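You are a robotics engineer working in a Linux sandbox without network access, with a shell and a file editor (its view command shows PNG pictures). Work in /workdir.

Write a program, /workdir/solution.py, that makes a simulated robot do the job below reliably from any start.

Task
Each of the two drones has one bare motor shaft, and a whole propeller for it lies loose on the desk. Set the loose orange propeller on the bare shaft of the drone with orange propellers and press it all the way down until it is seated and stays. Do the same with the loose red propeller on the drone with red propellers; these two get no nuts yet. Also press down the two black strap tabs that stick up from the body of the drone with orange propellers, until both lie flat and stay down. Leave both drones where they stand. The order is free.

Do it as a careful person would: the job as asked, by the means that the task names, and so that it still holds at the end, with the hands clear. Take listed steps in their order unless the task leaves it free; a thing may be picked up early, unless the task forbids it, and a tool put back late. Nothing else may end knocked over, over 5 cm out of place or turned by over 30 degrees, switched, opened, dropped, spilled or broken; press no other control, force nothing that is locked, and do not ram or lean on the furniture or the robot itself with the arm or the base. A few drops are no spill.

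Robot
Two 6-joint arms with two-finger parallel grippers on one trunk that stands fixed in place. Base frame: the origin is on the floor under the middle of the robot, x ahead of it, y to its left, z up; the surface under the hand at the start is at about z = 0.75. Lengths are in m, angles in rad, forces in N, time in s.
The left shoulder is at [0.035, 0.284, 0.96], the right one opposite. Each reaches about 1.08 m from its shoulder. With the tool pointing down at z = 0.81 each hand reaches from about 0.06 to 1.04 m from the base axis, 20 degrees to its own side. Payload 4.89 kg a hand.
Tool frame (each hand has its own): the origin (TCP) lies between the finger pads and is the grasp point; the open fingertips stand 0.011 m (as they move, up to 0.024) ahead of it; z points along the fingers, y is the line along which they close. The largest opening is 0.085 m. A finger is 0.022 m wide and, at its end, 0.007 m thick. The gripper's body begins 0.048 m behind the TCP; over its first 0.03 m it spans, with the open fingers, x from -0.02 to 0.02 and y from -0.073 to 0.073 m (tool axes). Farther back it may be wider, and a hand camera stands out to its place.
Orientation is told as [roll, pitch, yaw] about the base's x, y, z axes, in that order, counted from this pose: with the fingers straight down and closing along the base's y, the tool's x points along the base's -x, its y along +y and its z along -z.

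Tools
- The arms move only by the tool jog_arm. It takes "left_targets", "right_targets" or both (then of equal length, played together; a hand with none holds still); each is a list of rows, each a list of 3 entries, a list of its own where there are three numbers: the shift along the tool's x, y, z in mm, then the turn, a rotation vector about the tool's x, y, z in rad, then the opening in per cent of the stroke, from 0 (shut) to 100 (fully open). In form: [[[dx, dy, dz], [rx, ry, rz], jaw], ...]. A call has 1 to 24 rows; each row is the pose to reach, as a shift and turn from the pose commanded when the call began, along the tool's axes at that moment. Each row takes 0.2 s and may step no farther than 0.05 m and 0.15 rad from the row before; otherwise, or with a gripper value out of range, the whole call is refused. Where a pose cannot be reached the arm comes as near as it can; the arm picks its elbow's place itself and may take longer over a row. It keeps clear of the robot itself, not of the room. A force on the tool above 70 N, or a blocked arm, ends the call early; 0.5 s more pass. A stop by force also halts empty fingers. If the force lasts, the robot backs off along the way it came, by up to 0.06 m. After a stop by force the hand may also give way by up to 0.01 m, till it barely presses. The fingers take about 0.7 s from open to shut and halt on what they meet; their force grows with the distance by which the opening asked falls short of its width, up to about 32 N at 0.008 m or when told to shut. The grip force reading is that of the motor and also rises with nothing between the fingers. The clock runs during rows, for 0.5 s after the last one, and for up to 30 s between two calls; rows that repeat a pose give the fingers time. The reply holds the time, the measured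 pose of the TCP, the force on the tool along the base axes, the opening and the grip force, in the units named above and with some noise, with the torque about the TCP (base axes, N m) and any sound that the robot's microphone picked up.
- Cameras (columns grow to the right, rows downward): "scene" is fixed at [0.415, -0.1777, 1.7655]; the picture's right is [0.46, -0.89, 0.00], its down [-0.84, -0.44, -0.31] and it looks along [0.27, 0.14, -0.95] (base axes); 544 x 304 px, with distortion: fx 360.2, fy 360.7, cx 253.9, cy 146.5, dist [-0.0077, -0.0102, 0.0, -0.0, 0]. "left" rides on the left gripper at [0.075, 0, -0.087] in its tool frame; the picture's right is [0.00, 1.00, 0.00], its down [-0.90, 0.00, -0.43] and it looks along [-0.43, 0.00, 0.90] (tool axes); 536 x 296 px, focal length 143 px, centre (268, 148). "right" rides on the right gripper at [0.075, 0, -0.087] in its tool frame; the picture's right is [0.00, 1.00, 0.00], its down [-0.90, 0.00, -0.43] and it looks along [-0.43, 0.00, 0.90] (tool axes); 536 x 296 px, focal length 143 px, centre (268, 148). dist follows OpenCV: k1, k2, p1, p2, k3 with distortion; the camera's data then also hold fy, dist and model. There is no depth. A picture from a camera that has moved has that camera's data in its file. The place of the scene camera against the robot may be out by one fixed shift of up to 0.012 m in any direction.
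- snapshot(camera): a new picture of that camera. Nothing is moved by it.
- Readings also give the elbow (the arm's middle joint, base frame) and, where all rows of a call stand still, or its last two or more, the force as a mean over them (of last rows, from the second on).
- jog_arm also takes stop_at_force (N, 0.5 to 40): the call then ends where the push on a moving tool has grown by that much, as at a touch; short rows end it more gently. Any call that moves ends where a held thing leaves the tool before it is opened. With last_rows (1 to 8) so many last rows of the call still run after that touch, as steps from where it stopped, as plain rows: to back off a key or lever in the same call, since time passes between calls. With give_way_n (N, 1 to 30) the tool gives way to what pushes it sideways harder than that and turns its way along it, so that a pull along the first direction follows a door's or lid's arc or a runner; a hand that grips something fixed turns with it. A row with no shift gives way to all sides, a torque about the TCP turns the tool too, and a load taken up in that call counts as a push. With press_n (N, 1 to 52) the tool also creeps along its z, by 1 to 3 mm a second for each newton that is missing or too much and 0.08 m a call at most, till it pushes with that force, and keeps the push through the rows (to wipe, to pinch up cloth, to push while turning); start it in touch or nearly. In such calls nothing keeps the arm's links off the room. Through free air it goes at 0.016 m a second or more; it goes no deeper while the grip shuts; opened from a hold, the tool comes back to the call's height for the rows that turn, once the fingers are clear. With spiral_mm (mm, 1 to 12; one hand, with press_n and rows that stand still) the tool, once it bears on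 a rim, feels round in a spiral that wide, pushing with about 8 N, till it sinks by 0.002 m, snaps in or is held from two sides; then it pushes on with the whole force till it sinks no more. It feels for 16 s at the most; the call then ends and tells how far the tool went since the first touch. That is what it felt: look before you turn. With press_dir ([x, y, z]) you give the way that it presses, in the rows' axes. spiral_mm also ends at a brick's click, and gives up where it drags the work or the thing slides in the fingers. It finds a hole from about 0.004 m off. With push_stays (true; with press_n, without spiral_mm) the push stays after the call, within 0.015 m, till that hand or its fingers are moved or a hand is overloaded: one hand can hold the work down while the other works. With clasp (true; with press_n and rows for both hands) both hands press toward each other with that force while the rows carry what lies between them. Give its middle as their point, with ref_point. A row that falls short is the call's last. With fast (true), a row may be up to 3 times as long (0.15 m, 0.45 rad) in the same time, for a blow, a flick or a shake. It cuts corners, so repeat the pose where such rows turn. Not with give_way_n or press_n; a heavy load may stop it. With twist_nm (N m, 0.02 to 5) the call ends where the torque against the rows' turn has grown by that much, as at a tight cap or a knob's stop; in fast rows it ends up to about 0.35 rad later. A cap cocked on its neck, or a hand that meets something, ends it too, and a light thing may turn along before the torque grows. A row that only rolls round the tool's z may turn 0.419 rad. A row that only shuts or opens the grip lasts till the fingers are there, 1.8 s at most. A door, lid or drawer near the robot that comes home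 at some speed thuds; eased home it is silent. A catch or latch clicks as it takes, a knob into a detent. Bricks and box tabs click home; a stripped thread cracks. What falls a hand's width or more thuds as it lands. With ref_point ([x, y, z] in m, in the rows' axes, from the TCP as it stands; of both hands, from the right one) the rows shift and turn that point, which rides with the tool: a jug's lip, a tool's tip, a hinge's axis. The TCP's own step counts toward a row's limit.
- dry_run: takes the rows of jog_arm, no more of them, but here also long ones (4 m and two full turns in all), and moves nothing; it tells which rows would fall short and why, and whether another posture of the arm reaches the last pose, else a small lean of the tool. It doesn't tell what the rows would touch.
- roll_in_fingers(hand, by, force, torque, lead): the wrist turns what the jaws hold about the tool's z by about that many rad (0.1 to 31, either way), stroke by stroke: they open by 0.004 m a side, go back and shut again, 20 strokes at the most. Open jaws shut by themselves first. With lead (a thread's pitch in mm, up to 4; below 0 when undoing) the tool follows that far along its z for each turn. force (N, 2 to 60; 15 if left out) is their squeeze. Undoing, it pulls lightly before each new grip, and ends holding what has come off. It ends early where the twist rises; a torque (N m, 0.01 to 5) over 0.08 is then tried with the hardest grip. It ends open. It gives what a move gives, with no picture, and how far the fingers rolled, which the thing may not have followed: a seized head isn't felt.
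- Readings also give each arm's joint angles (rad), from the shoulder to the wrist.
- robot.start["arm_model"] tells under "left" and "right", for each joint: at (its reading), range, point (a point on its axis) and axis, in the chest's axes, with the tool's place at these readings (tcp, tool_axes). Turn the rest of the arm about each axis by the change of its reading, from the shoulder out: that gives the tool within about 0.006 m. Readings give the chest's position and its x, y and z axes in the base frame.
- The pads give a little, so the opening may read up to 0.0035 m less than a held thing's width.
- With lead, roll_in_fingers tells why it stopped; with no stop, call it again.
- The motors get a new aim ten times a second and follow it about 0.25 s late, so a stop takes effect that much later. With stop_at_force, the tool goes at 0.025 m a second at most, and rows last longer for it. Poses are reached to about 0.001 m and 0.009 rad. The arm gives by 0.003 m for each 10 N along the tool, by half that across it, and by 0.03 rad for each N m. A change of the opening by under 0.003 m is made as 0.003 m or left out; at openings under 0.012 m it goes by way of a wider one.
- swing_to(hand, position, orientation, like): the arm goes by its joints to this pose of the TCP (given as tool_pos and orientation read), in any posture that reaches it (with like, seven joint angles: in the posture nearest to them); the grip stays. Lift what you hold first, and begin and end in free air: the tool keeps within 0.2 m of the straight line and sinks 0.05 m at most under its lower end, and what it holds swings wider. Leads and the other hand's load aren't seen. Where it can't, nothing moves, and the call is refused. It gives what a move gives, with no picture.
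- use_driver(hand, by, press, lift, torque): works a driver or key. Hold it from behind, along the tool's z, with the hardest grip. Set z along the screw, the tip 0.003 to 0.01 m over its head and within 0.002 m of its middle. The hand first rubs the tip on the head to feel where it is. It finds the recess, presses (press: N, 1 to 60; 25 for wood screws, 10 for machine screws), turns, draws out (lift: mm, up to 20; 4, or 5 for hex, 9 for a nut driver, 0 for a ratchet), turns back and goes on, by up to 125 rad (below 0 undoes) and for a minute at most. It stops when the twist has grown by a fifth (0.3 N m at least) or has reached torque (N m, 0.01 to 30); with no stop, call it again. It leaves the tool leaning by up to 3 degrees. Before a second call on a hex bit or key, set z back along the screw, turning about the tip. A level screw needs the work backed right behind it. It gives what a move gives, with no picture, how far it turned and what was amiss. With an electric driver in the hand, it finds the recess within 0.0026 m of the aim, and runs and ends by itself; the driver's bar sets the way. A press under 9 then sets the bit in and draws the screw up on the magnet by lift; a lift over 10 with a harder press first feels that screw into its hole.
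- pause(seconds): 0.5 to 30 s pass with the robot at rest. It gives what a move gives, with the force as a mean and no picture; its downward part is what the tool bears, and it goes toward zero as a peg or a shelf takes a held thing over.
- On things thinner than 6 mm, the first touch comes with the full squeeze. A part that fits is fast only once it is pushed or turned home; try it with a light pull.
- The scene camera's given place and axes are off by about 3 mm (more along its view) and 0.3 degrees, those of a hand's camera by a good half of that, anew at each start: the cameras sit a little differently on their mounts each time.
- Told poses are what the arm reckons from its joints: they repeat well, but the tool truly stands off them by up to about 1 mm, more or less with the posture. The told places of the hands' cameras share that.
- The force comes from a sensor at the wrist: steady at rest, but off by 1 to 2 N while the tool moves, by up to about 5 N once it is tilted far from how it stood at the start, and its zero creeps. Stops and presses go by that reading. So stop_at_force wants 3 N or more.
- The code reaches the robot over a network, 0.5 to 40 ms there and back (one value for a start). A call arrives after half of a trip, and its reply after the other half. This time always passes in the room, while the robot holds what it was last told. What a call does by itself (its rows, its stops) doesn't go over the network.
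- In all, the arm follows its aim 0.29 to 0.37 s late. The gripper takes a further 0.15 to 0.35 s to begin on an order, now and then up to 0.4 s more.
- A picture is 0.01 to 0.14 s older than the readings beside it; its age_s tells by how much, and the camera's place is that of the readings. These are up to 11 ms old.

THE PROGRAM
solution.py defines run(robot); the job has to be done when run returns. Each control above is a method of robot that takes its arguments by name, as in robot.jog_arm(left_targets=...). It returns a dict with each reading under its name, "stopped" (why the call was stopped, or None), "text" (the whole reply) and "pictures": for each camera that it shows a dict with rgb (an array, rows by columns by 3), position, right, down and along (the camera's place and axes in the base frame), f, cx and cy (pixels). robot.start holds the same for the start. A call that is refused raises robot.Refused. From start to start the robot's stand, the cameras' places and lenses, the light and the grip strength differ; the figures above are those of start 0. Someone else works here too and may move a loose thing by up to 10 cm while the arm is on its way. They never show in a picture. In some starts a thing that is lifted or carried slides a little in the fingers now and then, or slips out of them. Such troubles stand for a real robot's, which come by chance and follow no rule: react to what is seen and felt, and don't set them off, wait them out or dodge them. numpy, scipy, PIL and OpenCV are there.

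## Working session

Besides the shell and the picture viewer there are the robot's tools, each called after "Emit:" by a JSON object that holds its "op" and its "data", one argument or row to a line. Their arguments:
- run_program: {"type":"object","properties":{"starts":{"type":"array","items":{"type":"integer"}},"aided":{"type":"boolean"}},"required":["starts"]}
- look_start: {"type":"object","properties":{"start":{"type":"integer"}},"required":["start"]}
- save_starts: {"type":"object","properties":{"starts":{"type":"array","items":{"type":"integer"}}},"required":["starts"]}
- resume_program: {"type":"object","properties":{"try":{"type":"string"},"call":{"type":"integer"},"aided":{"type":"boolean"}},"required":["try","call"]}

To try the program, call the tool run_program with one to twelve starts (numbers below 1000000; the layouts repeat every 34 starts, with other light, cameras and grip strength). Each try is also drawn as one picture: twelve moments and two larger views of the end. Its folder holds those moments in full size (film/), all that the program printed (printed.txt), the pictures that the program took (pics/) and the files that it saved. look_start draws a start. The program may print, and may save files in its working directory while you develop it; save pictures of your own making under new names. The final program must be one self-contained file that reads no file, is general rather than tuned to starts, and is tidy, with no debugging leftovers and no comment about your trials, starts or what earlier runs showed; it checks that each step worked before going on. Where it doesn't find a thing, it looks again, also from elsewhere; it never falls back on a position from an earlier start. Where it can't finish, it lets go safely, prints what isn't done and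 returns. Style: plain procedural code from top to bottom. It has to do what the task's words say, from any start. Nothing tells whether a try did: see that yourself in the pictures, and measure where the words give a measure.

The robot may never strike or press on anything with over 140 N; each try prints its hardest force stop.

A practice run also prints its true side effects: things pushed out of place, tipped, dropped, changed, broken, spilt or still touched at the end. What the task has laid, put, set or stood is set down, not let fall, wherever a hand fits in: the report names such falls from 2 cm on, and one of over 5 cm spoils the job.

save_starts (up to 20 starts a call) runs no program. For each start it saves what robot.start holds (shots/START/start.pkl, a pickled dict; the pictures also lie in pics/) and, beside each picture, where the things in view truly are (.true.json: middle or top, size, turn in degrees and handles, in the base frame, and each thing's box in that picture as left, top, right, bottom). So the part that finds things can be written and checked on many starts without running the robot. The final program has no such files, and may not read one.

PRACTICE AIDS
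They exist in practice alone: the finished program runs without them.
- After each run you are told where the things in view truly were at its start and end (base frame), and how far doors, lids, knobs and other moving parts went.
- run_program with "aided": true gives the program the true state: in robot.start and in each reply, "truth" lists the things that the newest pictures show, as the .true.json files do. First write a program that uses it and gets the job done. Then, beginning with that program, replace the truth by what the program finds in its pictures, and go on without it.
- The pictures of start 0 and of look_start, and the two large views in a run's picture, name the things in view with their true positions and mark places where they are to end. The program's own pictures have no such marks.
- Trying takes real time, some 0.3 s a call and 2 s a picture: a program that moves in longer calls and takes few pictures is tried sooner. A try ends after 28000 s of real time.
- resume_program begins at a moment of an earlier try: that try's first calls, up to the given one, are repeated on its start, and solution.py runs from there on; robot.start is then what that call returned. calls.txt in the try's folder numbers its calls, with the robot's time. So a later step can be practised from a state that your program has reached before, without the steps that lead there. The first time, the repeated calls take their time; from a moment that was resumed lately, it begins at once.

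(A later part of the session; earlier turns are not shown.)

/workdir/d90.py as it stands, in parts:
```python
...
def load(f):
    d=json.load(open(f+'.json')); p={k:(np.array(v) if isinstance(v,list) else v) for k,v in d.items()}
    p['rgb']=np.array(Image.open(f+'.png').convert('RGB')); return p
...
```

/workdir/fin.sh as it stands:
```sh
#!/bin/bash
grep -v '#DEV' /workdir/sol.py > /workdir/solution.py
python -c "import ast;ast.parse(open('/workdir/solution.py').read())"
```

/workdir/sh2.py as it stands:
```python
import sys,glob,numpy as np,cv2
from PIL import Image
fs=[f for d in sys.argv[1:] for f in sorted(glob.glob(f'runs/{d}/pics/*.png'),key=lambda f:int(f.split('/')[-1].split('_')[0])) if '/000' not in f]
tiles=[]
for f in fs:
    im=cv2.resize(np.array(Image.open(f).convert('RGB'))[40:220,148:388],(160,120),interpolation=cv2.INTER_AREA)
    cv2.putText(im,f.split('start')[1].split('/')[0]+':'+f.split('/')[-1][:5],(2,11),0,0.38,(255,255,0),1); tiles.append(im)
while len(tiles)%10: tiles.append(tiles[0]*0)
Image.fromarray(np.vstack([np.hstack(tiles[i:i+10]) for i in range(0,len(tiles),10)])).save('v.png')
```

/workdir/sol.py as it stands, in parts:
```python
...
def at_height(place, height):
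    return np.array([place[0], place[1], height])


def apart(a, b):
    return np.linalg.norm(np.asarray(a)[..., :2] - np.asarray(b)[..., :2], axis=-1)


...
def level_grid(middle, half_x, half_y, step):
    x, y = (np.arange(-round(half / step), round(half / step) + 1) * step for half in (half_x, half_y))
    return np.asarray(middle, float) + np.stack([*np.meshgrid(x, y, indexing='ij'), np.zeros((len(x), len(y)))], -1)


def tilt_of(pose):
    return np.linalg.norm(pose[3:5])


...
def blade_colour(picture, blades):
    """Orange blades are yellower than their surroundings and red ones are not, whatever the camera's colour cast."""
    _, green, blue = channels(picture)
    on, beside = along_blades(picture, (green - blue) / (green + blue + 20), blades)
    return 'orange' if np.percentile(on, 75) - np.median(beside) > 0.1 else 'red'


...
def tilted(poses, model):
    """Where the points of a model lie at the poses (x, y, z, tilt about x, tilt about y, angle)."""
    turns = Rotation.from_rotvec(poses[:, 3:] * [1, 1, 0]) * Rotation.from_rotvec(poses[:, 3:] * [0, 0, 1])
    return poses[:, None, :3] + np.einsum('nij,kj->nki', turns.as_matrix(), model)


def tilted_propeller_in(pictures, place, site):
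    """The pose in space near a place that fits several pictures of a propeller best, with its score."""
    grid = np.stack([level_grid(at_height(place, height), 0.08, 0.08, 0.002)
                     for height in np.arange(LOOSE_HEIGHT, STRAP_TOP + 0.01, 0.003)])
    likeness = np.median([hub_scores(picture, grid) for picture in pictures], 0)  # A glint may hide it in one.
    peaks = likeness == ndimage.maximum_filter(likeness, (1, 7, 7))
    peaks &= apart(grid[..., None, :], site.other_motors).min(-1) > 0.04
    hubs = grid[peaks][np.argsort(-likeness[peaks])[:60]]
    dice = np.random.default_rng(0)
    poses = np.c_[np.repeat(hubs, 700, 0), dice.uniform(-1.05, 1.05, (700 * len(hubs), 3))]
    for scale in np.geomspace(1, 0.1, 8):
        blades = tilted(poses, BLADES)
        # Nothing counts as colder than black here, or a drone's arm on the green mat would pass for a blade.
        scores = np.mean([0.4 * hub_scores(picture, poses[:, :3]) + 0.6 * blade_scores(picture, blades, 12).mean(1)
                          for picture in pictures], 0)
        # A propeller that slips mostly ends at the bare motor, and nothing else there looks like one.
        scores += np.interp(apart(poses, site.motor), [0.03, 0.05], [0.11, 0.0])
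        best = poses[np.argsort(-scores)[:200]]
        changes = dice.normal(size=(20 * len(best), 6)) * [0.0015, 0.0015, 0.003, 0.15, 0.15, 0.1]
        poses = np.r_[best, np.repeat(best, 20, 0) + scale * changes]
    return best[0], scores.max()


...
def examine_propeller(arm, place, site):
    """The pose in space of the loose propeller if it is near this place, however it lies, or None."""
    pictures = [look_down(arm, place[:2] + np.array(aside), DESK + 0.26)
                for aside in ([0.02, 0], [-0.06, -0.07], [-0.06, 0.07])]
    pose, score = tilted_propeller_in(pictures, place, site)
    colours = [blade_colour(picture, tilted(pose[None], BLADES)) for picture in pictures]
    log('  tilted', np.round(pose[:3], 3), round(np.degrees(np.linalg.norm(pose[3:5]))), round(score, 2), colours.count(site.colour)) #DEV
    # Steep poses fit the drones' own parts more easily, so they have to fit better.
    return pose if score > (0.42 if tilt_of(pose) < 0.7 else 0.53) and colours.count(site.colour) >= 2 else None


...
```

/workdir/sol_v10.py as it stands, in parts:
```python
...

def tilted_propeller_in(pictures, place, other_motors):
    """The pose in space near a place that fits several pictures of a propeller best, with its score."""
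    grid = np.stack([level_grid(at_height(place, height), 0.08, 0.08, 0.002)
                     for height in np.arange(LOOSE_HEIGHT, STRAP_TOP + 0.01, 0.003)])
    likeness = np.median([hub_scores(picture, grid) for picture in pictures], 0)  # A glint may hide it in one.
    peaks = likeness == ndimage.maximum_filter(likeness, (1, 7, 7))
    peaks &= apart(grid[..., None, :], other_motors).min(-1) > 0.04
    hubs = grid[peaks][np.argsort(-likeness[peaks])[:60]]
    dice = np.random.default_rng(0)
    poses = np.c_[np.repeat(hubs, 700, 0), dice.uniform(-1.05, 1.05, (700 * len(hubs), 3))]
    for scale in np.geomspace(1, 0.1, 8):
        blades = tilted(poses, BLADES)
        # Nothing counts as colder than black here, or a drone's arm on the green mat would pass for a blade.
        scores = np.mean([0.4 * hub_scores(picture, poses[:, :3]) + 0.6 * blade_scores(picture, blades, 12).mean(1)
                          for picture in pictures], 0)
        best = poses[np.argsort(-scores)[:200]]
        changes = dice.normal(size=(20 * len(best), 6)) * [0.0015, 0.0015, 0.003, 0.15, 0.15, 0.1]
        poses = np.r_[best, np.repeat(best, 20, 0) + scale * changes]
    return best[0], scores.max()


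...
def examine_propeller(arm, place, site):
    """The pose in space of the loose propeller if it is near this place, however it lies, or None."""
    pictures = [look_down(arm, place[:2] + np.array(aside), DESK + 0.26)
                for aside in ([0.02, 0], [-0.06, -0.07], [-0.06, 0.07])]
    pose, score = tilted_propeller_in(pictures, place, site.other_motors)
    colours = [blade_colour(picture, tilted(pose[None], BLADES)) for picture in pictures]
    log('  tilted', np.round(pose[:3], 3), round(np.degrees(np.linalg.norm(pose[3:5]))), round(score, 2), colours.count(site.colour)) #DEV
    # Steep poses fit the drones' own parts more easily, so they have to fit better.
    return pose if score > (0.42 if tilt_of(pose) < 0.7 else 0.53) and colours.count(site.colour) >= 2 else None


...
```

```bash
cd /workdir && cp sol_v10.py sol.py && python - <<'E'
s=open('sol.py').read()
def rep(a,b):
    global s
    assert s.count(a)==1,a
    s=s.replace(a,b)
rep('''def tilted_propeller_in(pictures, place, other_motors):
    """The pose in space near a place that fits''','''def tilted_propeller_in(pictures, place, reach, other_motors):
    """The pose in space within reach of a place that fits''')
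rep("level_grid(at_height(place, height), 0.08, 0.08, 0.002)","level_grid(at_height(place, height), reach, reach, 0.002)")
rep("""    pose, score = tilted_propeller_in(pictures, place, site.other_motors)
""","""    pose, score = tilted_propeller_in(pictures, place, 0.08, site.other_motors)
    # Any single blade can pass for a steep propeller, so a poor fit of that kind only counts against the bare motor.
    if tilt_of(pose) > 0.7 and score < 0.53:
        pose, score = tilted_propeller_in(pictures, site.motor, 0.02, site.other_motors)
""")
rep("""    # Steep poses fit the drones' own parts more easily, so they have to fit better.
    return pose if score > (0.42 if tilt_of(pose) < 0.7 else 0.53) and colours.count(site.colour) >= 2 else None
""","""    return pose if score > 0.42 and colours.count(site.colour) >= 2 else None
""")
open('sol.py','w').write(s)
E
cat > steep5.py <<'E'
import pickle,json,numpy as np,sol as S,rp,steep3
from multiprocessing import Pool
def one(r):
    ps=[rp.load(f) for f in r['fs']]; pose,sc=S.tilted_propeller_in(ps,r['motor'],0.02,np.array([[9.,9,0]])); b=S.tilted(pose[None],S.BLADES)
    return '%s far %3.0f first %.2f d%3.0f -> %.2f t%2.0f z%.3f d%3.0f c%d'%(r['fs'][0][5:].replace('/pics',''),1000*S.apart(ps[0]['position']-[0.02,0,0],r['motor']),r['score'],1000*S.apart(r['pose'],r['motor']),sc,np.degrees(S.tilt_of(pose)),pose[2],1000*S.apart(pose,r['motor']),[S.blade_colour(p,b) for p in ps].count('red' if r['red'] else 'orange'))
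if __name__=='__main__':
    T=[r for r in pickle.load(open('steep.pkl','rb')) if S.tilt_of(r['pose'])>0.7 and r['score']<0.53]+[r for r in pickle.load(open('steep3.pkl','rb')) if '112_' in r['fs'][0]]
    with Pool(2) as P: print('\n'.join(P.map(one,T,2)))
E
export OMP_NUM_THREADS=1 OPENBLAS_NUM_THREADS=1; python steep5.py
```

```text
045_start24/099_right.png far  20 first 0.44 d 90 -> 0.19 t88 z0.763 d  3 c0
045_start24/132_right.png far  20 first 0.43 d 89 -> 0.19 t88 z0.762 d  3 c0
064_start1/052_left.png far 219 first 0.36 d286 -> 0.64 t26 z0.780 d 25 c3
064_start1/218_left.png far 223 first 0.41 d177 -> 0.75 t33 z0.778 d 26 c3
064_start1/280_left.png far 227 first 0.42 d179 -> 0.79 t32 z0.777 d 27 c3
064_start2/247_right.png far  51 first 0.42 d 97 -> 0.37 t77 z0.763 d 32 c2
065_start1/053_left.png far 217 first 0.37 d299 -> 0.69 t18 z0.780 d 25 c3
065_start1/223_left.png far 221 first 0.40 d180 -> 0.67 t34 z0.780 d 24 c3
065_start1/287_left.png far 222 first 0.41 d176 -> 0.70 t40 z0.781 d 21 c3
068_start3/050_right.png far 178 first 0.47 d250 -> 0.80 t35 z0.786 d 23 c3
068_start3/188_right.png far 179 first 0.40 d303 -> 0.65 t43 z0.767 d 35 c3
069_start1/733_left.png far 217 first 0.47 d242 -> 0.51 t33 z0.764 d 31 c3
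069_start1/768_left.png far 220 first 0.49 d244 -> 0.50 t49 z0.763 d 29 c3
069_start2/1097_left.png far  74 first 0.38 d 91 -> 0.31 t57 z0.768 d 14 c3
069_start2/1130_left.png far  76 first 0.39 d 87 -> 0.35 t63 z0.821 d 25 c3
069_start2/1673_right.png far 296 first 0.47 d264 -> 0.45 t36 z0.781 d 19 c3
072_start1/070_left.png far 215 first 0.30 d167 -> 0.39 t64 z0.775 d 17 c3
072_start1/101_left.png far 165 first 0.26 d 96 -> 0.84 t 6 z0.760 d 33 c3
074_start1/059_right.png far 435 first 0.40 d454 -> 0.41 t68 z0.809 d 25 c2
074_start1/091_right.png far  20 first 0.37 d 87 -> 0.15 t96 z0.776 d  9 c0
074_start1/102_left.png far 294 first 0.33 d310 -> 0.18 t63 z0.775 d 10 c0
074_start1/124_right.png far 113 first 0.32 d100 -> 0.18 t78 z0.782 d  8 c0
074_start1/135_left.png far 340 first 0.32 d310 -> 0.19 t92 z0.798 d 23 c0
076_start1/063_right.png far 437 first 0.43 d454 -> 0.38 t67 z0.778 d 18 c1
078_start1/063_right.png far 436 first 0.41 d362 -> 0.38 t69 z0.780 d 21 c1
079_start1/063_right.png far 435 first 0.40 d454 -> 0.44 t69 z0.804 d 24 c3
081_start1/063_right.png far 437 first 0.43 d453 -> 0.41 t69 z0.808 d 22 c3
083_start1/377_left.png far 449 first 0.40 d413 -> 0.19 t26 z0.769 d 24 c1
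086_start5/051_left.png far 214 first 0.40 d285 -> 0.72 t23 z0.763 d 25 c3
086_start5/131_left.png far 218 first 0.40 d286 -> 0.66 t45 z0.776 d 22 c3
086_start5/199_right.png far  31 first 0.42 d 66 -> 0.64 t 4 z0.758 d 32 c3
086_start5/214_right.png far  31 first 0.42 d 67 -> 0.65 t 4 z0.760 d 32 c3
086_start5/223_right.png far  26 first 0.42 d 65 -> 0.65 t 1 z0.760 d 32 c3
086_start5/460_left.png far 234 first 0.37 d156 -> 0.36 t63 z0.767 d 10 c3
086_start5/528_left.png far 232 first 0.35 d316 -> 0.37 t23 z0.765 d 14 c3
086_start7/049_right.png far 181 first 0.43 d259 -> 0.78 t34 z0.782 d 23 c3
086_start7/204_right.png far 181 first 0.39 d311 -> 0.81 t31 z0.785 d 22 c3
086_start7/307_right.png far 189 first 0.42 d266 -> 0.79 t33 z0.801 d  7 c3
092_start11/052_right.png far  41 first 0.45 d 49 -> 0.38 t93 z0.761 d 24 c2
092_start9/189_right.png far  38 first 0.50 d 65 -> 0.53 t28 z0.765 d 35 c3
092_start9/283_left.png far 216 first 0.37 d249 -> 0.64 t41 z0.781 d 21 c3
110_start109/070_right.png far  13 first 0.47 d 12 -> 0.47 t70 z0.784 d 12 c3
110_start109/077_right.png far  22 first 0.47 d 12 -> 0.47 t75 z0.785 d 13 c2
110_start109/087_right.png far  17 first 0.46 d 11 -> 0.46 t75 z0.790 d 12 c2
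110_start109/109_left.png far 350 first 0.32 d324 -> 0.33 t16 z0.778 d 18 c2
110_start109/122_right.png far  14 first 0.46 d 12 -> 0.46 t71 z0.784 d 13 c3
110_start109/128_right.png far  21 first 0.48 d 13 -> 0.48 t75 z0.786 d 12 c3
110_start109/137_right.png far  16 first 0.45 d 12 -> 0.45 t70 z0.789 d 11 c2
110_start109/201_left.png far 349 first 0.32 d323 -> 0.33 t35 z0.783 d 16 c2
110_start109/858_left.png far 403 first 0.36 d338 -> 0.20 t39 z0.809 d 18 c1
110_start116/102_right.png far 250 first 0.36 d316 -> 0.63 t55 z0.766 d 27 c3
069_start1/1112_left.png far  69 first 0.60 d 41 -> 0.34 t85 z0.783 d 21 c3
112_start2/016_right.png far  21 first 0.40 d 89 -> 0.14 t72 z0.760 d  7 c0
112_start2/023_right.png far  12 first 0.40 d 90 -> 0.15 t96 z0.776 d  7 c0
112_start2/031_left.png far  20 first 0.43 d  7 -> 0.32 t84 z0.778 d  7 c3
112_start2/038_left.png far  32 first 0.44 d  8 -> 0.34 t81 z0.780 d  8 c3
112_start7/019_right.png far  20 first 0.42 d 87 -> 0.17 t85 z0.778 d  8 c0
112_start7/026_right.png far  13 first 0.49 d 93 -> 0.19 t83 z0.782 d  7 c0
112_start7/034_left.png far  21 first 0.47 d  4 -> 0.35 t88 z0.774 d  3 c3
112_start7/041_left.png far  32 first 0.46 d  2 -> 0.36 t87 z0.774 d  2 c3
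112_start96/018_right.png far  21 first 0.42 d 85 -> 0.16 t95 z0.767 d  9 c0
112_start96/025_right.png far  12 first 0.47 d 90 -> 0.15 t81 z0.759 d  3 c0
112_start96/034_left.png far  20 first 0.42 d  4 -> 0.31 t91 z0.784 d  4 c3
112_start96/041_left.png far  31 first 0.43 d  3 -> 0.31 t87 z0.785 d  3 c3
112_start99/016_right.png far  20 first 0.42 d 88 -> 0.19 t97 z0.771 d 10 c0
112_start99/023_right.png far  13 first 0.49 d 92 -> 0.18 t85 z0.774 d  8 c0
112_start99/032_left.png far  20 first 0.40 d  4 -> 0.29 t84 z0.757 d  3 c3
112_start99/039_left.png far  32 first 0.41 d  3 -> 0.31 t91 z0.777 d  3 c3
```

```bash
cd /workdir && python - <<'E'
s=open('sol.py').read()
a="""    if tilt_of(pose) > 0.7 and score < 0.53:
        pose, score"""
b="""    if tilt_of(pose) > 0.7 and score < 0.53:
        if apart(place, site.motor) > 0.06:
            return None
        pose, score"""
assert s.count(a)==1; s=s.replace(a,b)
a="so a poor fit of that kind only counts against the bare motor."
b="so a poor fit of that kind counts only at the bare motor."
assert s.count(a)==1; s=s.replace(a,b)
open('sol.py','w').write(s)
E
diff sol_v10.py sol.py; cp sol.py sol_v11.py; ./fin.sh; cp solution.py final_v11.py; awk 'length>120' solution.py | wc -l; python sh2.py 110_start116 110_start117 110_start118
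```

```text
241,243c241,243
< def tilted_propeller_in(pictures, place, other_motors):
<     """The pose in space near a place that fits several pictures of a propeller best, with its score."""
<     grid = np.stack([level_grid(at_height(place, height), 0.08, 0.08, 0.002)
---
> def tilted_propeller_in(pictures, place, reach, other_motors):
>     """The pose in space within reach of a place that fits several pictures of a propeller best, with its score."""
>     grid = np.stack([level_grid(at_height(place, height), reach, reach, 0.002)
517c517,522
<     pose, score = tilted_propeller_in(pictures, place, site.other_motors)
---
>     pose, score = tilted_propeller_in(pictures, place, 0.08, site.other_motors)
>     # Any single blade can pass for a steep propeller, so a poor fit of that kind counts only at the bare motor.
>     if tilt_of(pose) > 0.7 and score < 0.53:
>         if apart(place, site.motor) > 0.06:
>             return None
>         pose, score = tilted_propeller_in(pictures, site.motor, 0.02, site.other_motors)
520,521c525
<     # Steep poses fit the drones' own parts more easily, so they have to fit better.
<     return pose if score > (0.42 if tilt_of(pose) < 0.7 else 0.53) and colours.count(site.colour) >= 2 else None
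---
>     return pose if score > 0.42 and colours.count(site.colour) >= 2 else None
0
```

Emit:
{"op": "resume_program", "data": {
  "try": "110_start109",
  "call": 52
}}

```text
start 109: the program ran to its end; ended at 300 s after 142 calls; force stops 0; side effects: none; picture: runs/113_start109/film.png
truly, at the start (base frame, m): amber drone nose port motor middle [0.695, -0.205, 0.776], turned to -0.0 degrees (shut 0.0, open 360.0); red drone nose starboard motor middle [0.715, 0.209, 0.776], turned to 0.0 degrees (shut 0.0, open 360.0); amber drone nose strap tab middle [0.789, -0.075, 0.808], turned to 70.0 degrees (shut 0.0, open 70.0); amber drone tail strap tab middle [0.814, -0.201, 0.817], turned to 70.0 degrees (shut 0.0, open 70.0); amber nose port propeller middle [0.7, -0.396, 0.757], turned -90.0 degrees; amber drone nose battery strap middle [0.781, -0.13, 0.797], slid to -0.0 (shut -0.003, open 0.003); amber tail port propeller middle [0.818, -0.221, 0.788], turned -90.0 degrees; amber-propeller drone middle [0.775, -0.126, 0.777], turned -99.0 degrees; red drone nose strap tab middle [0.777, 0.147, 0.796], turned to -0.0 degrees (shut 0.0, open 70.0); amber drone tail battery strap middle [0.823, -0.146, 0.797], slid to -0.0 (shut -0.003, open 0.003); red drone nose battery strap middle [0.772, 0.122, 0.79], slid to -0.0 (shut -0.003, open 0.003); amber nose starboard propeller middle [0.727, -0.012, 0.788], turned -90.0 degrees; desk pad middle [0.775, -0.097, 0.751], turned -89.0 degrees; red nose port propeller middle [0.69, 0.019, 0.786], turned -89.0 degrees; amber drone nose starboard motor middle [0.723, -0.024, 0.776], turned to -0.1 degrees (shut 0.0, open 360.0); red-propeller drone middle [0.767, 0.109, 0.777], turned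 -99.0 degrees
truly, at the end (base frame, m): amber drone nose port motor middle [0.698, -0.207, 0.776], turned to -27.0 degrees (shut 0.0, open 360.0); red drone nose starboard motor middle [0.72, 0.21, 0.776], turned to 6.2 degrees (shut 0.0, open 360.0); amber drone nose strap tab middle [0.784, -0.105, 0.81], turned to -0.0 degrees (shut 0.0, open 70.0); amber drone tail strap tab middle [0.821, -0.166, 0.81], turned to -0.0 degrees (shut 0.0, open 70.0); drone video goggles middle [0.743, -0.592, 0.801], turned -20.0 degrees; amber nose port propeller middle [0.686, -0.197, 0.788], turned 139.0 degrees; red nose starboard propeller middle [0.72, 0.199, 0.786], turned -50.0 degrees; padded pouch middle [0.87, -0.377, 0.77]; propeller nut middle [0.832, -0.225, 0.795], turned -88.0 degrees; amber tail port propeller middle [0.822, -0.218, 0.788], turned -88.0 degrees; yellow battery black lead middle [0.893, 0.498, 0.758]; tied strap bundle middle [0.831, 0.247, 0.77], turned -88.0 degrees; yellow battery red lead middle [0.901, 0.499, 0.762]; yellow battery plug middle [0.899, 0.424, 0.754], turned -180.0 degrees; amber drone tail port motor middle [0.832, -0.225, 0.776], turned to -0.0 degrees (shut 0.0, open 360.0); red drone nose strap tab middle [0.777, 0.145, 0.796], turned to -0.0 degrees (shut 0.0, open 70.0)
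truly, parts that move: amber drone nose port motor turns from 0 (shut) to 360 (open) degrees: -0 at the start, -27 to -0 on the way, -27 at the end; red drone nose starboard motor turns from 0 (shut) to 360 (open) degrees: 0 at the start, -6.1 to 6.2 on the way, 6.2 at the end; amber drone nose strap tab turns from 0 (shut) to 70 (open) degrees: 70 at the start, -0 to 70 on the way, -0 at the end; amber drone tail strap tab turns from 0 (shut) to 70 (open) degrees: 70 at the start, -0 to 70 on the way, -0 at the end; amber drone nose battery strap slides from -3 (shut) to 3 (open) mm: -0 at the start, -0 to 0.3 on the way, 0.3 at the end; red drone nose strap tab turns from 0 (shut) to 70 (open) degrees: -0 at the start, -0 to -0 on the way, -0 at the end; amber drone tail battery strap slides from -3 (shut) to 3 (open) mm: -0 at the start, -0 to -0 on the way, 0 at the end; red drone nose battery strap slides from -3 (shut) to 3 (open) mm: -0 at the start, -0 to -0 on the way, -0 at the end
Both propellers are seated and both tabs lie flat.
```

```bash
cd /workdir && cmp solution.py final_v11.py && wc solution.py && grep -n "DEV\|open(\|pickle\|truth" solution.py | head
```

```text
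  895  5383 41699 solution.py
499:def is_open(place, site):
524:            if is_open((x, y), site):
839:        free_place = first_place if is_open(first_place, site) else site.motor + 0.16 * heading(site.outward)
851:        if not is_open(pose, site):
```

Emit:
{"op": "run_program", "data": {
  "starts": [121,122,123,124,125,126,127,128,129,130,131,132]
}}

```text
start 121: the program ran to its end; ended at 153 s after 91 calls; force stops 0; side effects: none; picture: runs/114_start121/film.png
truly, at the start (base frame, m): amber drone nose port motor middle [0.695, -0.205, 0.776], turned to -0.0 degrees (shut 0.0, open 360.0); red drone nose starboard motor middle [0.715, 0.209, 0.776], turned to 0.0 degrees (shut 0.0, open 360.0); amber drone nose strap tab middle [0.789, -0.075, 0.808], turned to 70.0 degrees (shut 0.0, open 70.0); amber drone tail strap tab middle [0.814, -0.201, 0.817], turned to 70.0 degrees (shut 0.0, open 70.0); red drone nose strap tab middle [0.777, 0.147, 0.796], turned to -0.0 degrees (shut 0.0, open 70.0); red nose starboard propeller middle [0.713, 0.371, 0.754], turned -90.0 degrees; red drone nose battery strap middle [0.772, 0.122, 0.79], slid to -0.0 (shut -0.003, open 0.003); tied strap bundle middle [0.831, 0.247, 0.77], turned -88.0 degrees; red tail starboard propeller middle [0.844, 0.199, 0.786], turned -90.0 degrees; amber nose port propeller middle [0.7, -0.396, 0.757], turned -90.0 degrees; red drone tail starboard motor middle [0.847, 0.187, 0.776], turned to -0.3 degrees (shut 0.0, open 360.0); red-propeller drone middle [0.767, 0.109, 0.777], turned -99.0 degrees; red drone tail battery strap middle [0.811, 0.09, 0.792], slid to -0.0 (shut -0.003, open 0.003); red drone tail strap tab middle [0.807, 0.065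, 0.797], turned to -0.0 degrees (shut 0.0, open 70.0); amber drone nose battery strap middle [0.781, -0.13, 0.797], slid to -0.0 (shut -0.003, open 0.003); red nose port propeller middle [0.69, 0.019, 0.786], turned -89.0 degrees
truly, at the end (base frame, m): amber drone nose port motor middle [0.696, -0.206, 0.774], turned to -0.6 degrees (shut 0.0, open 360.0); red drone nose starboard motor middle [0.716, 0.209, 0.776], turned to 0.5 degrees (shut 0.0, open 360.0); amber drone nose strap tab middle [0.783, -0.106, 0.811], turned to -0.0 degrees (shut 0.0, open 70.0); amber drone tail strap tab middle [0.819, -0.167, 0.812], turned to -0.0 degrees (shut 0.0, open 70.0); drone video goggles middle [0.743, -0.592, 0.801], turned -20.0 degrees; amber nose port propeller middle [0.692, -0.221, 0.786], turned -100.0 degrees; red nose starboard propeller middle [0.715, 0.198, 0.786], turned -58.0 degrees; padded pouch middle [0.87, -0.377, 0.77]; propeller nut middle [0.828, -0.226, 0.798], turned -89.0 degrees; amber tail port propeller middle [0.819, -0.22, 0.79], turned -89.0 degrees; amber drone tail port motor middle [0.828, -0.226, 0.778], turned to -0.0 degrees (shut 0.0, open 360.0); tied strap bundle middle [0.831, 0.247, 0.77], turned -88.0 degrees; yellow battery black lead middle [0.893, 0.498, 0.758]; yellow battery red lead middle [0.901, 0.499, 0.762]; yellow battery plug middle [0.899, 0.424, 0.754], turned -180.0 degrees; red drone nose strap tab middle [0.777, 0.147, 0.796], turned to -0.0 degrees (shut 0.0, open 70.0)
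truly, parts that move: amber drone nose port motor turns from 0 (shut) to 360 (open) degrees: -0 at the start, -0.6 to -0 on the way, -0.6 at the end; red drone nose starboard motor turns from 0 (shut) to 360 (open) degrees: 0 at the start, 0 to 0.5 on the way, 0.5 at the end; amber drone nose strap tab turns from 0 (shut) to 70 (open) degrees: 70 at the start, -0 to 70 on the way, -0 at the end; amber drone tail strap tab turns from 0 (shut) to 70 (open) degrees: 70 at the start, -0 to 70 on the way, -0 at the end; red drone nose strap tab turns from 0 (shut) to 70 (open) degrees: -0 at the start, -0 to -0 on the way, -0 at the end; red drone nose battery strap slides from -3 (shut) to 3 (open) mm: -0 at the start, -0 to -0 on the way, -0 at the end; red drone tail starboard motor turns from 0 (shut) to 360 (open) degrees: -0.3 at the start, -0.3 to 0.5 on the way, 0.5 at the end; red drone tail battery strap slides from -3 (shut) to 3 (open) mm: -0 at the start, -0 to -0 on the way, -0 at the end
Both propellers are seated and both tabs lie flat.

start 122: the program ran to its end; ended at 260 s after 158 calls; force stops 0; side effects: none; picture: runs/114_start122/film.png
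truly, at the start (base frame, m): amber drone nose port motor middle [0.695, -0.155, 0.776], turned to -0.0 degrees (shut 0.0, open 360.0); red drone nose starboard motor middle [0.715, 0.259, 0.776], turned to 0.0 degrees (shut 0.0, open 360.0); amber drone nose strap tab middle [0.789, -0.025, 0.808], turned to 70.0 degrees (shut 0.0, open 70.0); amber drone tail strap tab middle [0.814, -0.151, 0.817], turned to 70.0 degrees (shut 0.0, open 70.0); amber nose port propeller middle [0.7, -0.346, 0.757], turned -90.0 degrees; red nose port propeller middle [0.69, 0.069, 0.786], turned -89.0 degrees; red drone nose port motor middle [0.686, 0.081, 0.775], turned to 0.3 degrees (shut 0.0, open 360.0); amber tail port propeller middle [0.818, -0.171, 0.788], turned -90.0 degrees; amber drone tail port motor middle [0.827, -0.178, 0.776], turned to -0.0 degrees (shut 0.0, open 360.0); amber drone nose battery strap middle [0.781, -0.08, 0.797], slid to -0.0 (shut -0.003, open 0.003); amber nose starboard propeller middle [0.727, 0.038, 0.788], turned -90.0 degrees; amber drone tail battery strap middle [0.823, -0.096, 0.797], slid to -0.0 (shut -0.003, open 0.003); red drone nose battery strap middle [0.772, 0.172, 0.79], slid to -0.0 (shut -0.003, open 0.003); red drone nose strap tab middle [0.777, 0.197, 0.796], turned to -0.0 degrees (shut 0.0, open 70.0); amber drone nose starboard motor middle [0.723, 0.026, 0.776], turned to -0.1 degrees (shut 0.0, open 360.0); padded pouch middle [0.87, -0.327, 0.77]
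truly, at the end (base frame, m): amber drone nose port motor middle [0.696, -0.156, 0.774], turned to -4.9 degrees (shut 0.0, open 360.0); red drone nose starboard motor middle [0.717, 0.26, 0.776], turned to 1.1 degrees (shut 0.0, open 360.0); amber drone nose strap tab middle [0.782, -0.056, 0.811], turned to -0.0 degrees (shut 0.0, open 70.0); amber drone tail strap tab middle [0.819, -0.117, 0.812], turned to -0.0 degrees (shut 0.0, open 70.0); drone video goggles middle [0.743, -0.542, 0.801], turned -20.0 degrees; red nose starboard propeller middle [0.716, 0.248, 0.786], turned -53.0 degrees; tied strap bundle middle [0.831, 0.297, 0.77], turned -88.0 degrees; red drone nose strap tab middle [0.777, 0.197, 0.796], turned to -0.0 degrees (shut 0.0, open 70.0); amber nose port propeller middle [0.692, -0.171, 0.786], turned -102.0 degrees; padded pouch middle [0.87, -0.327, 0.77]; red drone nose battery strap middle [0.772, 0.172, 0.79], slid to -0.0 (shut -0.003, open 0.003); red tail starboard propeller middle [0.845, 0.248, 0.786], turned -90.0 degrees; yellow battery plug middle [0.899, 0.474, 0.754], turned -180.0 degrees; yellow battery black lead middle [0.893, 0.548, 0.758]; red drone tail starboard motor middle [0.848, 0.235, 0.776], turned to 0.9 degrees (shut 0.0, open 360.0); yellow battery red lead middle [0.901, 0.549, 0.762]
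truly, parts that move: amber drone nose port motor turns from 0 (shut) to 360 (open) degrees: -0 at the start, -4.9 to -0 on the way, -4.9 at the end; red drone nose starboard motor turns from 0 (shut) to 360 (open) degrees: 0 at the start, -0.2 to 1.1 on the way, 1.1 at the end; amber drone nose strap tab turns from 0 (shut) to 70 (open) degrees: 70 at the start, -0 to 70 on the way, -0 at the end; amber drone tail strap tab turns from 0 (shut) to 70 (open) degrees: 70 at the start, -0 to 70 on the way, -0 at the end; red drone nose port motor turns from 0 (shut) to 360 (open) degrees: 0.3 at the start, 0.1 to 0.3 on the way, 0.1 at the end; amber drone tail port motor turns from 0 (shut) to 360 (open) degrees: -0 at the start, -0 to -0 on the way, -0 at the end; amber drone nose battery strap slides from -3 (shut) to 3 (open) mm: -0 at the start, -0 to 0.1 on the way, 0.1 at the end; amber drone tail battery strap slides from -3 (shut) to 3 (open) mm: -0 at the start, -0 to 0.9 on the way, 0.9 at the end
Both propellers are seated and both tabs lie flat.

start 123: the program ran to its end; ended at 429 s after 248 calls; force stops 0; side effects: none; picture: runs/114_start123/film.png
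truly, at the start (base frame, m): amber drone nose port motor middle [0.745, -0.205, 0.776], turned to -0.0 degrees (shut 0.0, open 360.0); red drone nose starboard motor middle [0.765, 0.209, 0.776], turned to 0.0 degrees (shut 0.0, open 360.0); amber drone nose strap tab middle [0.839, -0.075, 0.808], turned to 70.0 degrees (shut 0.0, open 70.0); amber drone tail strap tab middle [0.864, -0.201, 0.817], turned to 70.0 degrees (shut 0.0, open 70.0); red drone nose strap tab middle [0.827, 0.147, 0.796], turned to -0.0 degrees (shut 0.0, open 70.0); red nose starboard propeller middle [0.763, 0.371, 0.754], turned -90.0 degrees; red drone nose battery strap middle [0.822, 0.122, 0.79], slid to -0.0 (shut -0.003, open 0.003); amber nose port propeller middle [0.75, -0.396, 0.757], turned -90.0 degrees; red nose port propeller middle [0.74, 0.019, 0.786], turned -89.0 degrees; red-propeller drone middle [0.817, 0.109, 0.777], turned -99.0 degrees; red drone nose port motor middle [0.736, 0.031, 0.775], turned to 0.3 degrees (shut 0.0, open 360.0); tied strap bundle middle [0.881, 0.246, 0.77], turned -88.0 degrees; red tail starboard propeller middle [0.894, 0.199, 0.786], turned -90.0 degrees; red drone tail battery strap middle [0.861, 0.09, 0.792], slid to -0.0 (shut -0.003, open 0.003); red drone tail starboard motor middle [0.897, 0.187, 0.776], turned to -0.3 degrees (shut 0.0, open 360.0); red drone tail strap tab middle [0.857, 0.065, 0.797], turned to -0.0 degrees (shut 0.0, open 70.0)
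truly, at the end (base frame, m): amber drone nose port motor middle [0.75, -0.21, 0.774], turned to 6.7 degrees (shut 0.0, open 360.0); red drone nose starboard motor middle [0.769, 0.21, 0.776], turned to -0.3 degrees (shut 0.0, open 360.0); amber drone nose strap tab middle [0.832, -0.106, 0.811], turned to -0.0 degrees (shut 0.0, open 70.0); amber drone tail strap tab middle [0.872, -0.165, 0.81], turned to -0.0 degrees (shut 0.0, open 70.0); drone video goggles middle [0.793, -0.592, 0.801], turned -20.0 degrees; amber nose port propeller middle [0.746, -0.226, 0.785], turned -102.0 degrees; red nose starboard propeller middle [0.769, 0.199, 0.786], turned -53.0 degrees; padded pouch middle [0.92, -0.377, 0.77]; propeller nut middle [0.884, -0.224, 0.794], turned -86.0 degrees; tied strap bundle middle [0.881, 0.247, 0.77], turned -88.0 degrees
truly, parts that move: amber drone nose port motor turns from 0 (shut) to 360 (open) degrees: -0 at the start, -0 to 9.2 on the way, 6.7 at the end; red drone nose starboard motor turns from 0 (shut) to 360 (open) degrees: 0 at the start, -0.3 to 2.8 on the way, -0.3 at the end; amber drone nose strap tab turns from 0 (shut) to 70 (open) degrees: 70 at the start, -0 to 70 on the way, -0 at the end; amber drone tail strap tab turns from 0 (shut) to 70 (open) degrees: 70 at the start, -0 to 70 on the way, -0 at the end; red drone nose strap tab turns from 0 (shut) to 70 (open) degrees: -0 at the start, -0 to -0 on the way, -0 at the end; red drone nose battery strap slides from -3 (shut) to 3 (open) mm: -0 at the start, -0 to -0 on the way, -0 at the end; red drone nose port motor turns from 0 (shut) to 360 (open) degrees: 0.3 at the start, 0.3 to 11.2 on the way, 11.2 at the end; red drone tail battery strap slides from -3 (shut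) to 3 (open) mm: -0 at the start, -0.1 to -0 on the way, -0.1 at the end
Both propellers are seated and both tabs lie flat.

start 124: the program ran to its end; ended at 176 s after 112 calls; force stops 0; side effects: none; picture: runs/114_start124/film.png
truly, at the start (base frame, m): amber drone nose port motor middle [0.695, -0.205, 0.776], turned to -0.0 degrees (shut 0.0, open 360.0); red drone nose starboard motor middle [0.715, 0.209, 0.776], turned to 0.0 degrees (shut 0.0, open 360.0); amber drone nose strap tab middle [0.789, -0.075, 0.808], turned to 70.0 degrees (shut 0.0, open 70.0); amber drone tail strap tab middle [0.814, -0.201, 0.817], turned to 70.0 degrees (shut 0.0, open 70.0); amber nose port propeller middle [0.7, -0.396, 0.757], turned -90.0 degrees; amber tail port propeller middle [0.818, -0.221, 0.788], turned -90.0 degrees; amber drone nose battery strap middle [0.781, -0.13, 0.797], slid to -0.0 (shut -0.003, open 0.003); amber drone tail battery strap middle [0.823, -0.146, 0.797], slid to -0.0 (shut -0.003, open 0.003); amber-propeller drone middle [0.775, -0.126, 0.777], turned -99.0 degrees; red nose port propeller middle [0.69, 0.019, 0.786], turned -89.0 degrees; red drone nose port motor middle [0.686, 0.031, 0.775], turned to 0.3 degrees (shut 0.0, open 360.0); padded pouch middle [0.87, -0.377, 0.77]; amber drone power wires middle [0.86, -0.141, 0.787], turned to -0.0 degrees (shut -10.0, open 10.0); desk pad middle [0.775, -0.097, 0.751], turned -89.0 degrees; red drone nose strap tab middle [0.777, 0.147, 0.796], turned to -0.0 degrees (shut 0.0, open 70.0); red drone nose battery strap middle [0.772, 0.122, 0.79], slid to -0.0 (shut -0.003, open 0.003)
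truly, at the end (base frame, m): amber drone nose port motor middle [0.696, -0.206, 0.774], turned to 9.4 degrees (shut 0.0, open 360.0); red drone nose starboard motor middle [0.716, 0.209, 0.776], turned to 0.2 degrees (shut 0.0, open 360.0); amber drone nose strap tab middle [0.783, -0.105, 0.811], turned to -0.0 degrees (shut 0.0, open 70.0); amber drone tail strap tab middle [0.82, -0.166, 0.812], turned to -0.0 degrees (shut 0.0, open 70.0); drone video goggles middle [0.743, -0.592, 0.801], turned -20.0 degrees; amber nose port propeller middle [0.693, -0.221, 0.786], turned -100.0 degrees; red nose starboard propeller middle [0.715, 0.198, 0.786], turned -57.0 degrees; padded pouch middle [0.87, -0.377, 0.77]; propeller nut middle [0.829, -0.226, 0.798], turned -89.0 degrees; amber tail port propeller middle [0.819, -0.219, 0.79], turned -89.0 degrees; tied strap bundle middle [0.83, 0.247, 0.77], turned -88.0 degrees; yellow battery black lead middle [0.893, 0.498, 0.758]; amber drone tail port motor middle [0.829, -0.226, 0.778], turned to -0.0 degrees (shut 0.0, open 360.0); yellow battery red lead middle [0.901, 0.499, 0.762]; yellow battery plug middle [0.899, 0.424, 0.754], turned -180.0 degrees; red drone nose strap tab middle [0.776, 0.147, 0.796], turned to -0.0 degrees (shut 0.0, open 70.0)
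truly, parts that move: amber drone nose port motor turns from 0 (shut) to 360 (open) degrees: -0 at the start, -0 to 13.6 on the way, 9.4 at the end; red drone nose starboard motor turns from 0 (shut) to 360 (open) degrees: 0 at the start, 0 to 0.2 on the way, 0.2 at the end; amber drone nose strap tab turns from 0 (shut) to 70 (open) degrees: 70 at the start, -0 to 70 on the way, -0 at the end; amber drone tail strap tab turns from 0 (shut) to 70 (open) degrees: 70 at the start, -0 to 70 on the way, -0 at the end; amber drone nose battery strap slides from -3 (shut) to 3 (open) mm: -0 at the start, -0 to 0.3 on the way, 0.3 at the end; amber drone tail battery strap slides from -3 (shut) to 3 (open) mm: -0 at the start, -0 to 0.9 on the way, 0.7 at the end; red drone nose port motor turns from 0 (shut) to 360 (open) degrees: 0.3 at the start, 0.3 to 0.3 on the way, 0.3 at the end; amber drone power wires turns from -10 (shut) to 10 (open) degrees: -0 at the start, -0.1 to -0 on the way, -0.1 at the end
Both propellers are seated and both tabs lie flat.

start 125: the program ran to its end; ended at 159 s after 92 calls; force stops 0; side effects: none; picture: runs/114_start125/film.png
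truly, at the start (base frame, m): amber drone nose port motor middle [0.745, -0.205, 0.776], turned to -0.0 degrees (shut 0.0, open 360.0); red drone nose starboard motor middle [0.765, 0.209, 0.776], turned to 0.0 degrees (shut 0.0, open 360.0); amber drone nose strap tab middle [0.839, -0.075, 0.808], turned to 70.0 degrees (shut 0.0, open 70.0); amber drone tail strap tab middle [0.864, -0.201, 0.817], turned to 70.0 degrees (shut 0.0, open 70.0); amber nose port propeller middle [0.75, -0.396, 0.757], turned -90.0 degrees; red nose port propeller middle [0.74, 0.019, 0.786], turned -89.0 degrees; red drone nose port motor middle [0.736, 0.031, 0.775], turned to 0.3 degrees (shut 0.0, open 360.0); amber tail port propeller middle [0.868, -0.221, 0.788], turned -90.0 degrees; red drone nose strap tab middle [0.827, 0.147, 0.796], turned to -0.0 degrees (shut 0.0, open 70.0); drone video goggles middle [0.793, -0.592, 0.801], turned -20.0 degrees; red drone nose battery strap middle [0.822, 0.122, 0.79], slid to -0.0 (shut -0.003, open 0.003); amber drone tail port motor middle [0.877, -0.228, 0.776], turned to -0.0 degrees (shut 0.0, open 360.0); red-propeller drone middle [0.817, 0.109, 0.777], turned -99.0 degrees; padded pouch middle [0.92, -0.377, 0.77]; amber drone nose battery strap middle [0.831, -0.13, 0.797], slid to -0.0 (shut -0.003, open 0.003); amber nose starboard propeller middle [0.777, -0.012, 0.788], turned -90.0 degrees
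truly, at the end (base frame, m): amber drone nose port motor middle [0.746, -0.206, 0.774], turned to -1.4 degrees (shut 0.0, open 360.0); red drone nose starboard motor middle [0.766, 0.21, 0.776], turned to 2.0 degrees (shut 0.0, open 360.0); amber drone nose strap tab middle [0.833, -0.106, 0.811], turned to -0.0 degrees (shut 0.0, open 70.0); amber drone tail strap tab middle [0.869, -0.166, 0.812], turned to -0.0 degrees (shut 0.0, open 70.0); drone video goggles middle [0.793, -0.592, 0.801], turned -20.0 degrees; amber nose port propeller middle [0.742, -0.221, 0.786], turned -102.0 degrees; red nose starboard propeller middle [0.766, 0.198, 0.786], turned -55.0 degrees; padded pouch middle [0.92, -0.377, 0.77]; propeller nut middle [0.878, -0.226, 0.798], turned -89.0 degrees; amber tail port propeller middle [0.869, -0.219, 0.79], turned -89.0 degrees; tied strap bundle middle [0.881, 0.247, 0.77], turned -88.0 degrees
truly, parts that move: amber drone nose port motor turns from 0 (shut) to 360 (open) degrees: -0 at the start, -1.4 to -0 on the way, -1.4 at the end; red drone nose starboard motor turns from 0 (shut) to 360 (open) degrees: 0 at the start, 0 to 2 on the way, 2 at the end; amber drone nose strap tab turns from 0 (shut) to 70 (open) degrees: 70 at the start, -0 to 70 on the way, -0 at the end; amber drone tail strap tab turns from 0 (shut) to 70 (open) degrees: 70 at the start, -0 to 70 on the way, -0 at the end; red drone nose port motor turns from 0 (shut) to 360 (open) degrees: 0.3 at the start, 0.3 to 0.3 on the way, 0.3 at the end; red drone nose strap tab turns from 0 (shut) to 70 (open) degrees: -0 at the start, -0 to -0 on the way, -0 at the end; red drone nose battery strap slides from -3 (shut) to 3 (open) mm: -0 at the start, -0 to -0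 on the way, -0 at the end; amber drone tail port motor turns from 0 (shut) to 360 (open) degrees: -0 at the start, -0 to -0 on the way, -0 at the end
Both propellers are seated and both tabs lie flat.

start 126: the program ran to its end; ended at 163 s after 94 calls; force stops 0; side effects: none; picture: runs/114_start126/film.png
truly, at the start (base frame, m): amber drone nose port motor middle [0.695, -0.205, 0.776], turned to -0.0 degrees (shut 0.0, open 360.0); red drone nose starboard motor middle [0.715, 0.209, 0.776], turned to 0.0 degrees (shut 0.0, open 360.0); amber drone nose strap tab middle [0.789, -0.075, 0.808], turned to 70.0 degrees (shut 0.0, open 70.0); amber drone tail strap tab middle [0.814, -0.201, 0.817], turned to 70.0 degrees (shut 0.0, open 70.0); red drone nose strap tab middle [0.777, 0.147, 0.796], turned to -0.0 degrees (shut 0.0, open 70.0); amber nose port propeller middle [0.7, -0.396, 0.757], turned -90.0 degrees; red drone nose battery strap middle [0.772, 0.122, 0.79], slid to -0.0 (shut -0.003, open 0.003); red tail starboard propeller middle [0.844, 0.199, 0.786], turned -90.0 degrees; red-propeller drone middle [0.767, 0.109, 0.777], turned -99.0 degrees; red drone tail battery strap middle [0.811, 0.09, 0.792], slid to -0.0 (shut -0.003, open 0.003); tied strap bundle middle [0.831, 0.247, 0.77], turned -88.0 degrees; red drone tail starboard motor middle [0.847, 0.187, 0.776], turned to -0.3 degrees (shut 0.0, open 360.0); red drone tail strap tab middle [0.807, 0.065, 0.797], turned to -0.0 degrees (shut 0.0, open 70.0); red nose port propeller middle [0.69, 0.019, 0.786], turned -89.0 degrees; red drone power socket middle [0.865, 0.099, 0.807], turned to 8.0 degrees (shut -15.0, open 45.0); red drone nose port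 motor middle [0.686, 0.031, 0.775], turned to 0.3 degrees (shut 0.0, open 360.0)
truly, at the end (base frame, m): amber drone nose port motor middle [0.695, -0.206, 0.774], turned to 1.8 degrees (shut 0.0, open 360.0); red drone nose starboard motor middle [0.716, 0.209, 0.776], turned to 0.2 degrees (shut 0.0, open 360.0); amber drone nose strap tab middle [0.783, -0.106, 0.811], turned to -0.0 degrees (shut 0.0, open 70.0); amber drone tail strap tab middle [0.819, -0.167, 0.812], turned to -0.0 degrees (shut 0.0, open 70.0); drone video goggles middle [0.743, -0.592, 0.801], turned -20.0 degrees; amber nose port propeller middle [0.692, -0.221, 0.786], turned -100.0 degrees; red nose starboard propeller middle [0.716, 0.198, 0.786], turned -53.0 degrees; padded pouch middle [0.87, -0.377, 0.77]; propeller nut middle [0.828, -0.226, 0.798], turned -89.0 degrees; amber tail port propeller middle [0.819, -0.219, 0.79], turned -89.0 degrees; tied strap bundle middle [0.831, 0.247, 0.77], turned -88.0 degrees; yellow battery black lead middle [0.893, 0.498, 0.758]; amber drone tail port motor middle [0.828, -0.226, 0.778], turned to 0.0 degrees (shut 0.0, open 360.0); yellow battery red lead middle [0.901, 0.499, 0.762]; yellow battery plug middle [0.899, 0.424, 0.754], turned -180.0 degrees; red drone nose strap tab middle [0.776, 0.147, 0.796], turned to -0.0 degrees (shut 0.0, open 70.0)
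truly, parts that move: amber drone nose port motor turns from 0 (shut) to 360 (open) degrees: -0 at the start, -0 to 2.9 on the way, 1.8 at the end; red drone nose starboard motor turns from 0 (shut) to 360 (open) degrees: 0 at the start, 0 to 0.2 on the way, 0.2 at the end; amber drone nose strap tab turns from 0 (shut) to 70 (open) degrees: 70 at the start, -0 to 70 on the way, -0 at the end; amber drone tail strap tab turns from 0 (shut) to 70 (open) degrees: 70 at the start, -0 to 70 on the way, -0 at the end; red drone nose strap tab turns from 0 (shut) to 70 (open) degrees: -0 at the start, -0 to -0 on the way, -0 at the end; red drone nose battery strap slides from -3 (shut) to 3 (open) mm: -0 at the start, -0 to -0 on the way, -0 at the end; red drone tail battery strap slides from -3 (shut) to 3 (open) mm: -0 at the start, -0 to -0 on the way, -0 at the end; red drone tail starboard motor turns from 0 (shut) to 360 (open) degrees: -0.3 at the start, -0.3 to 0.3 on the way, 0.3 at the end
Both propellers are seated and both tabs lie flat.

start 127: the program ran to its end; ended at 158 s after 90 calls; force stops 0; side effects: none; picture: runs/114_start127/film.png
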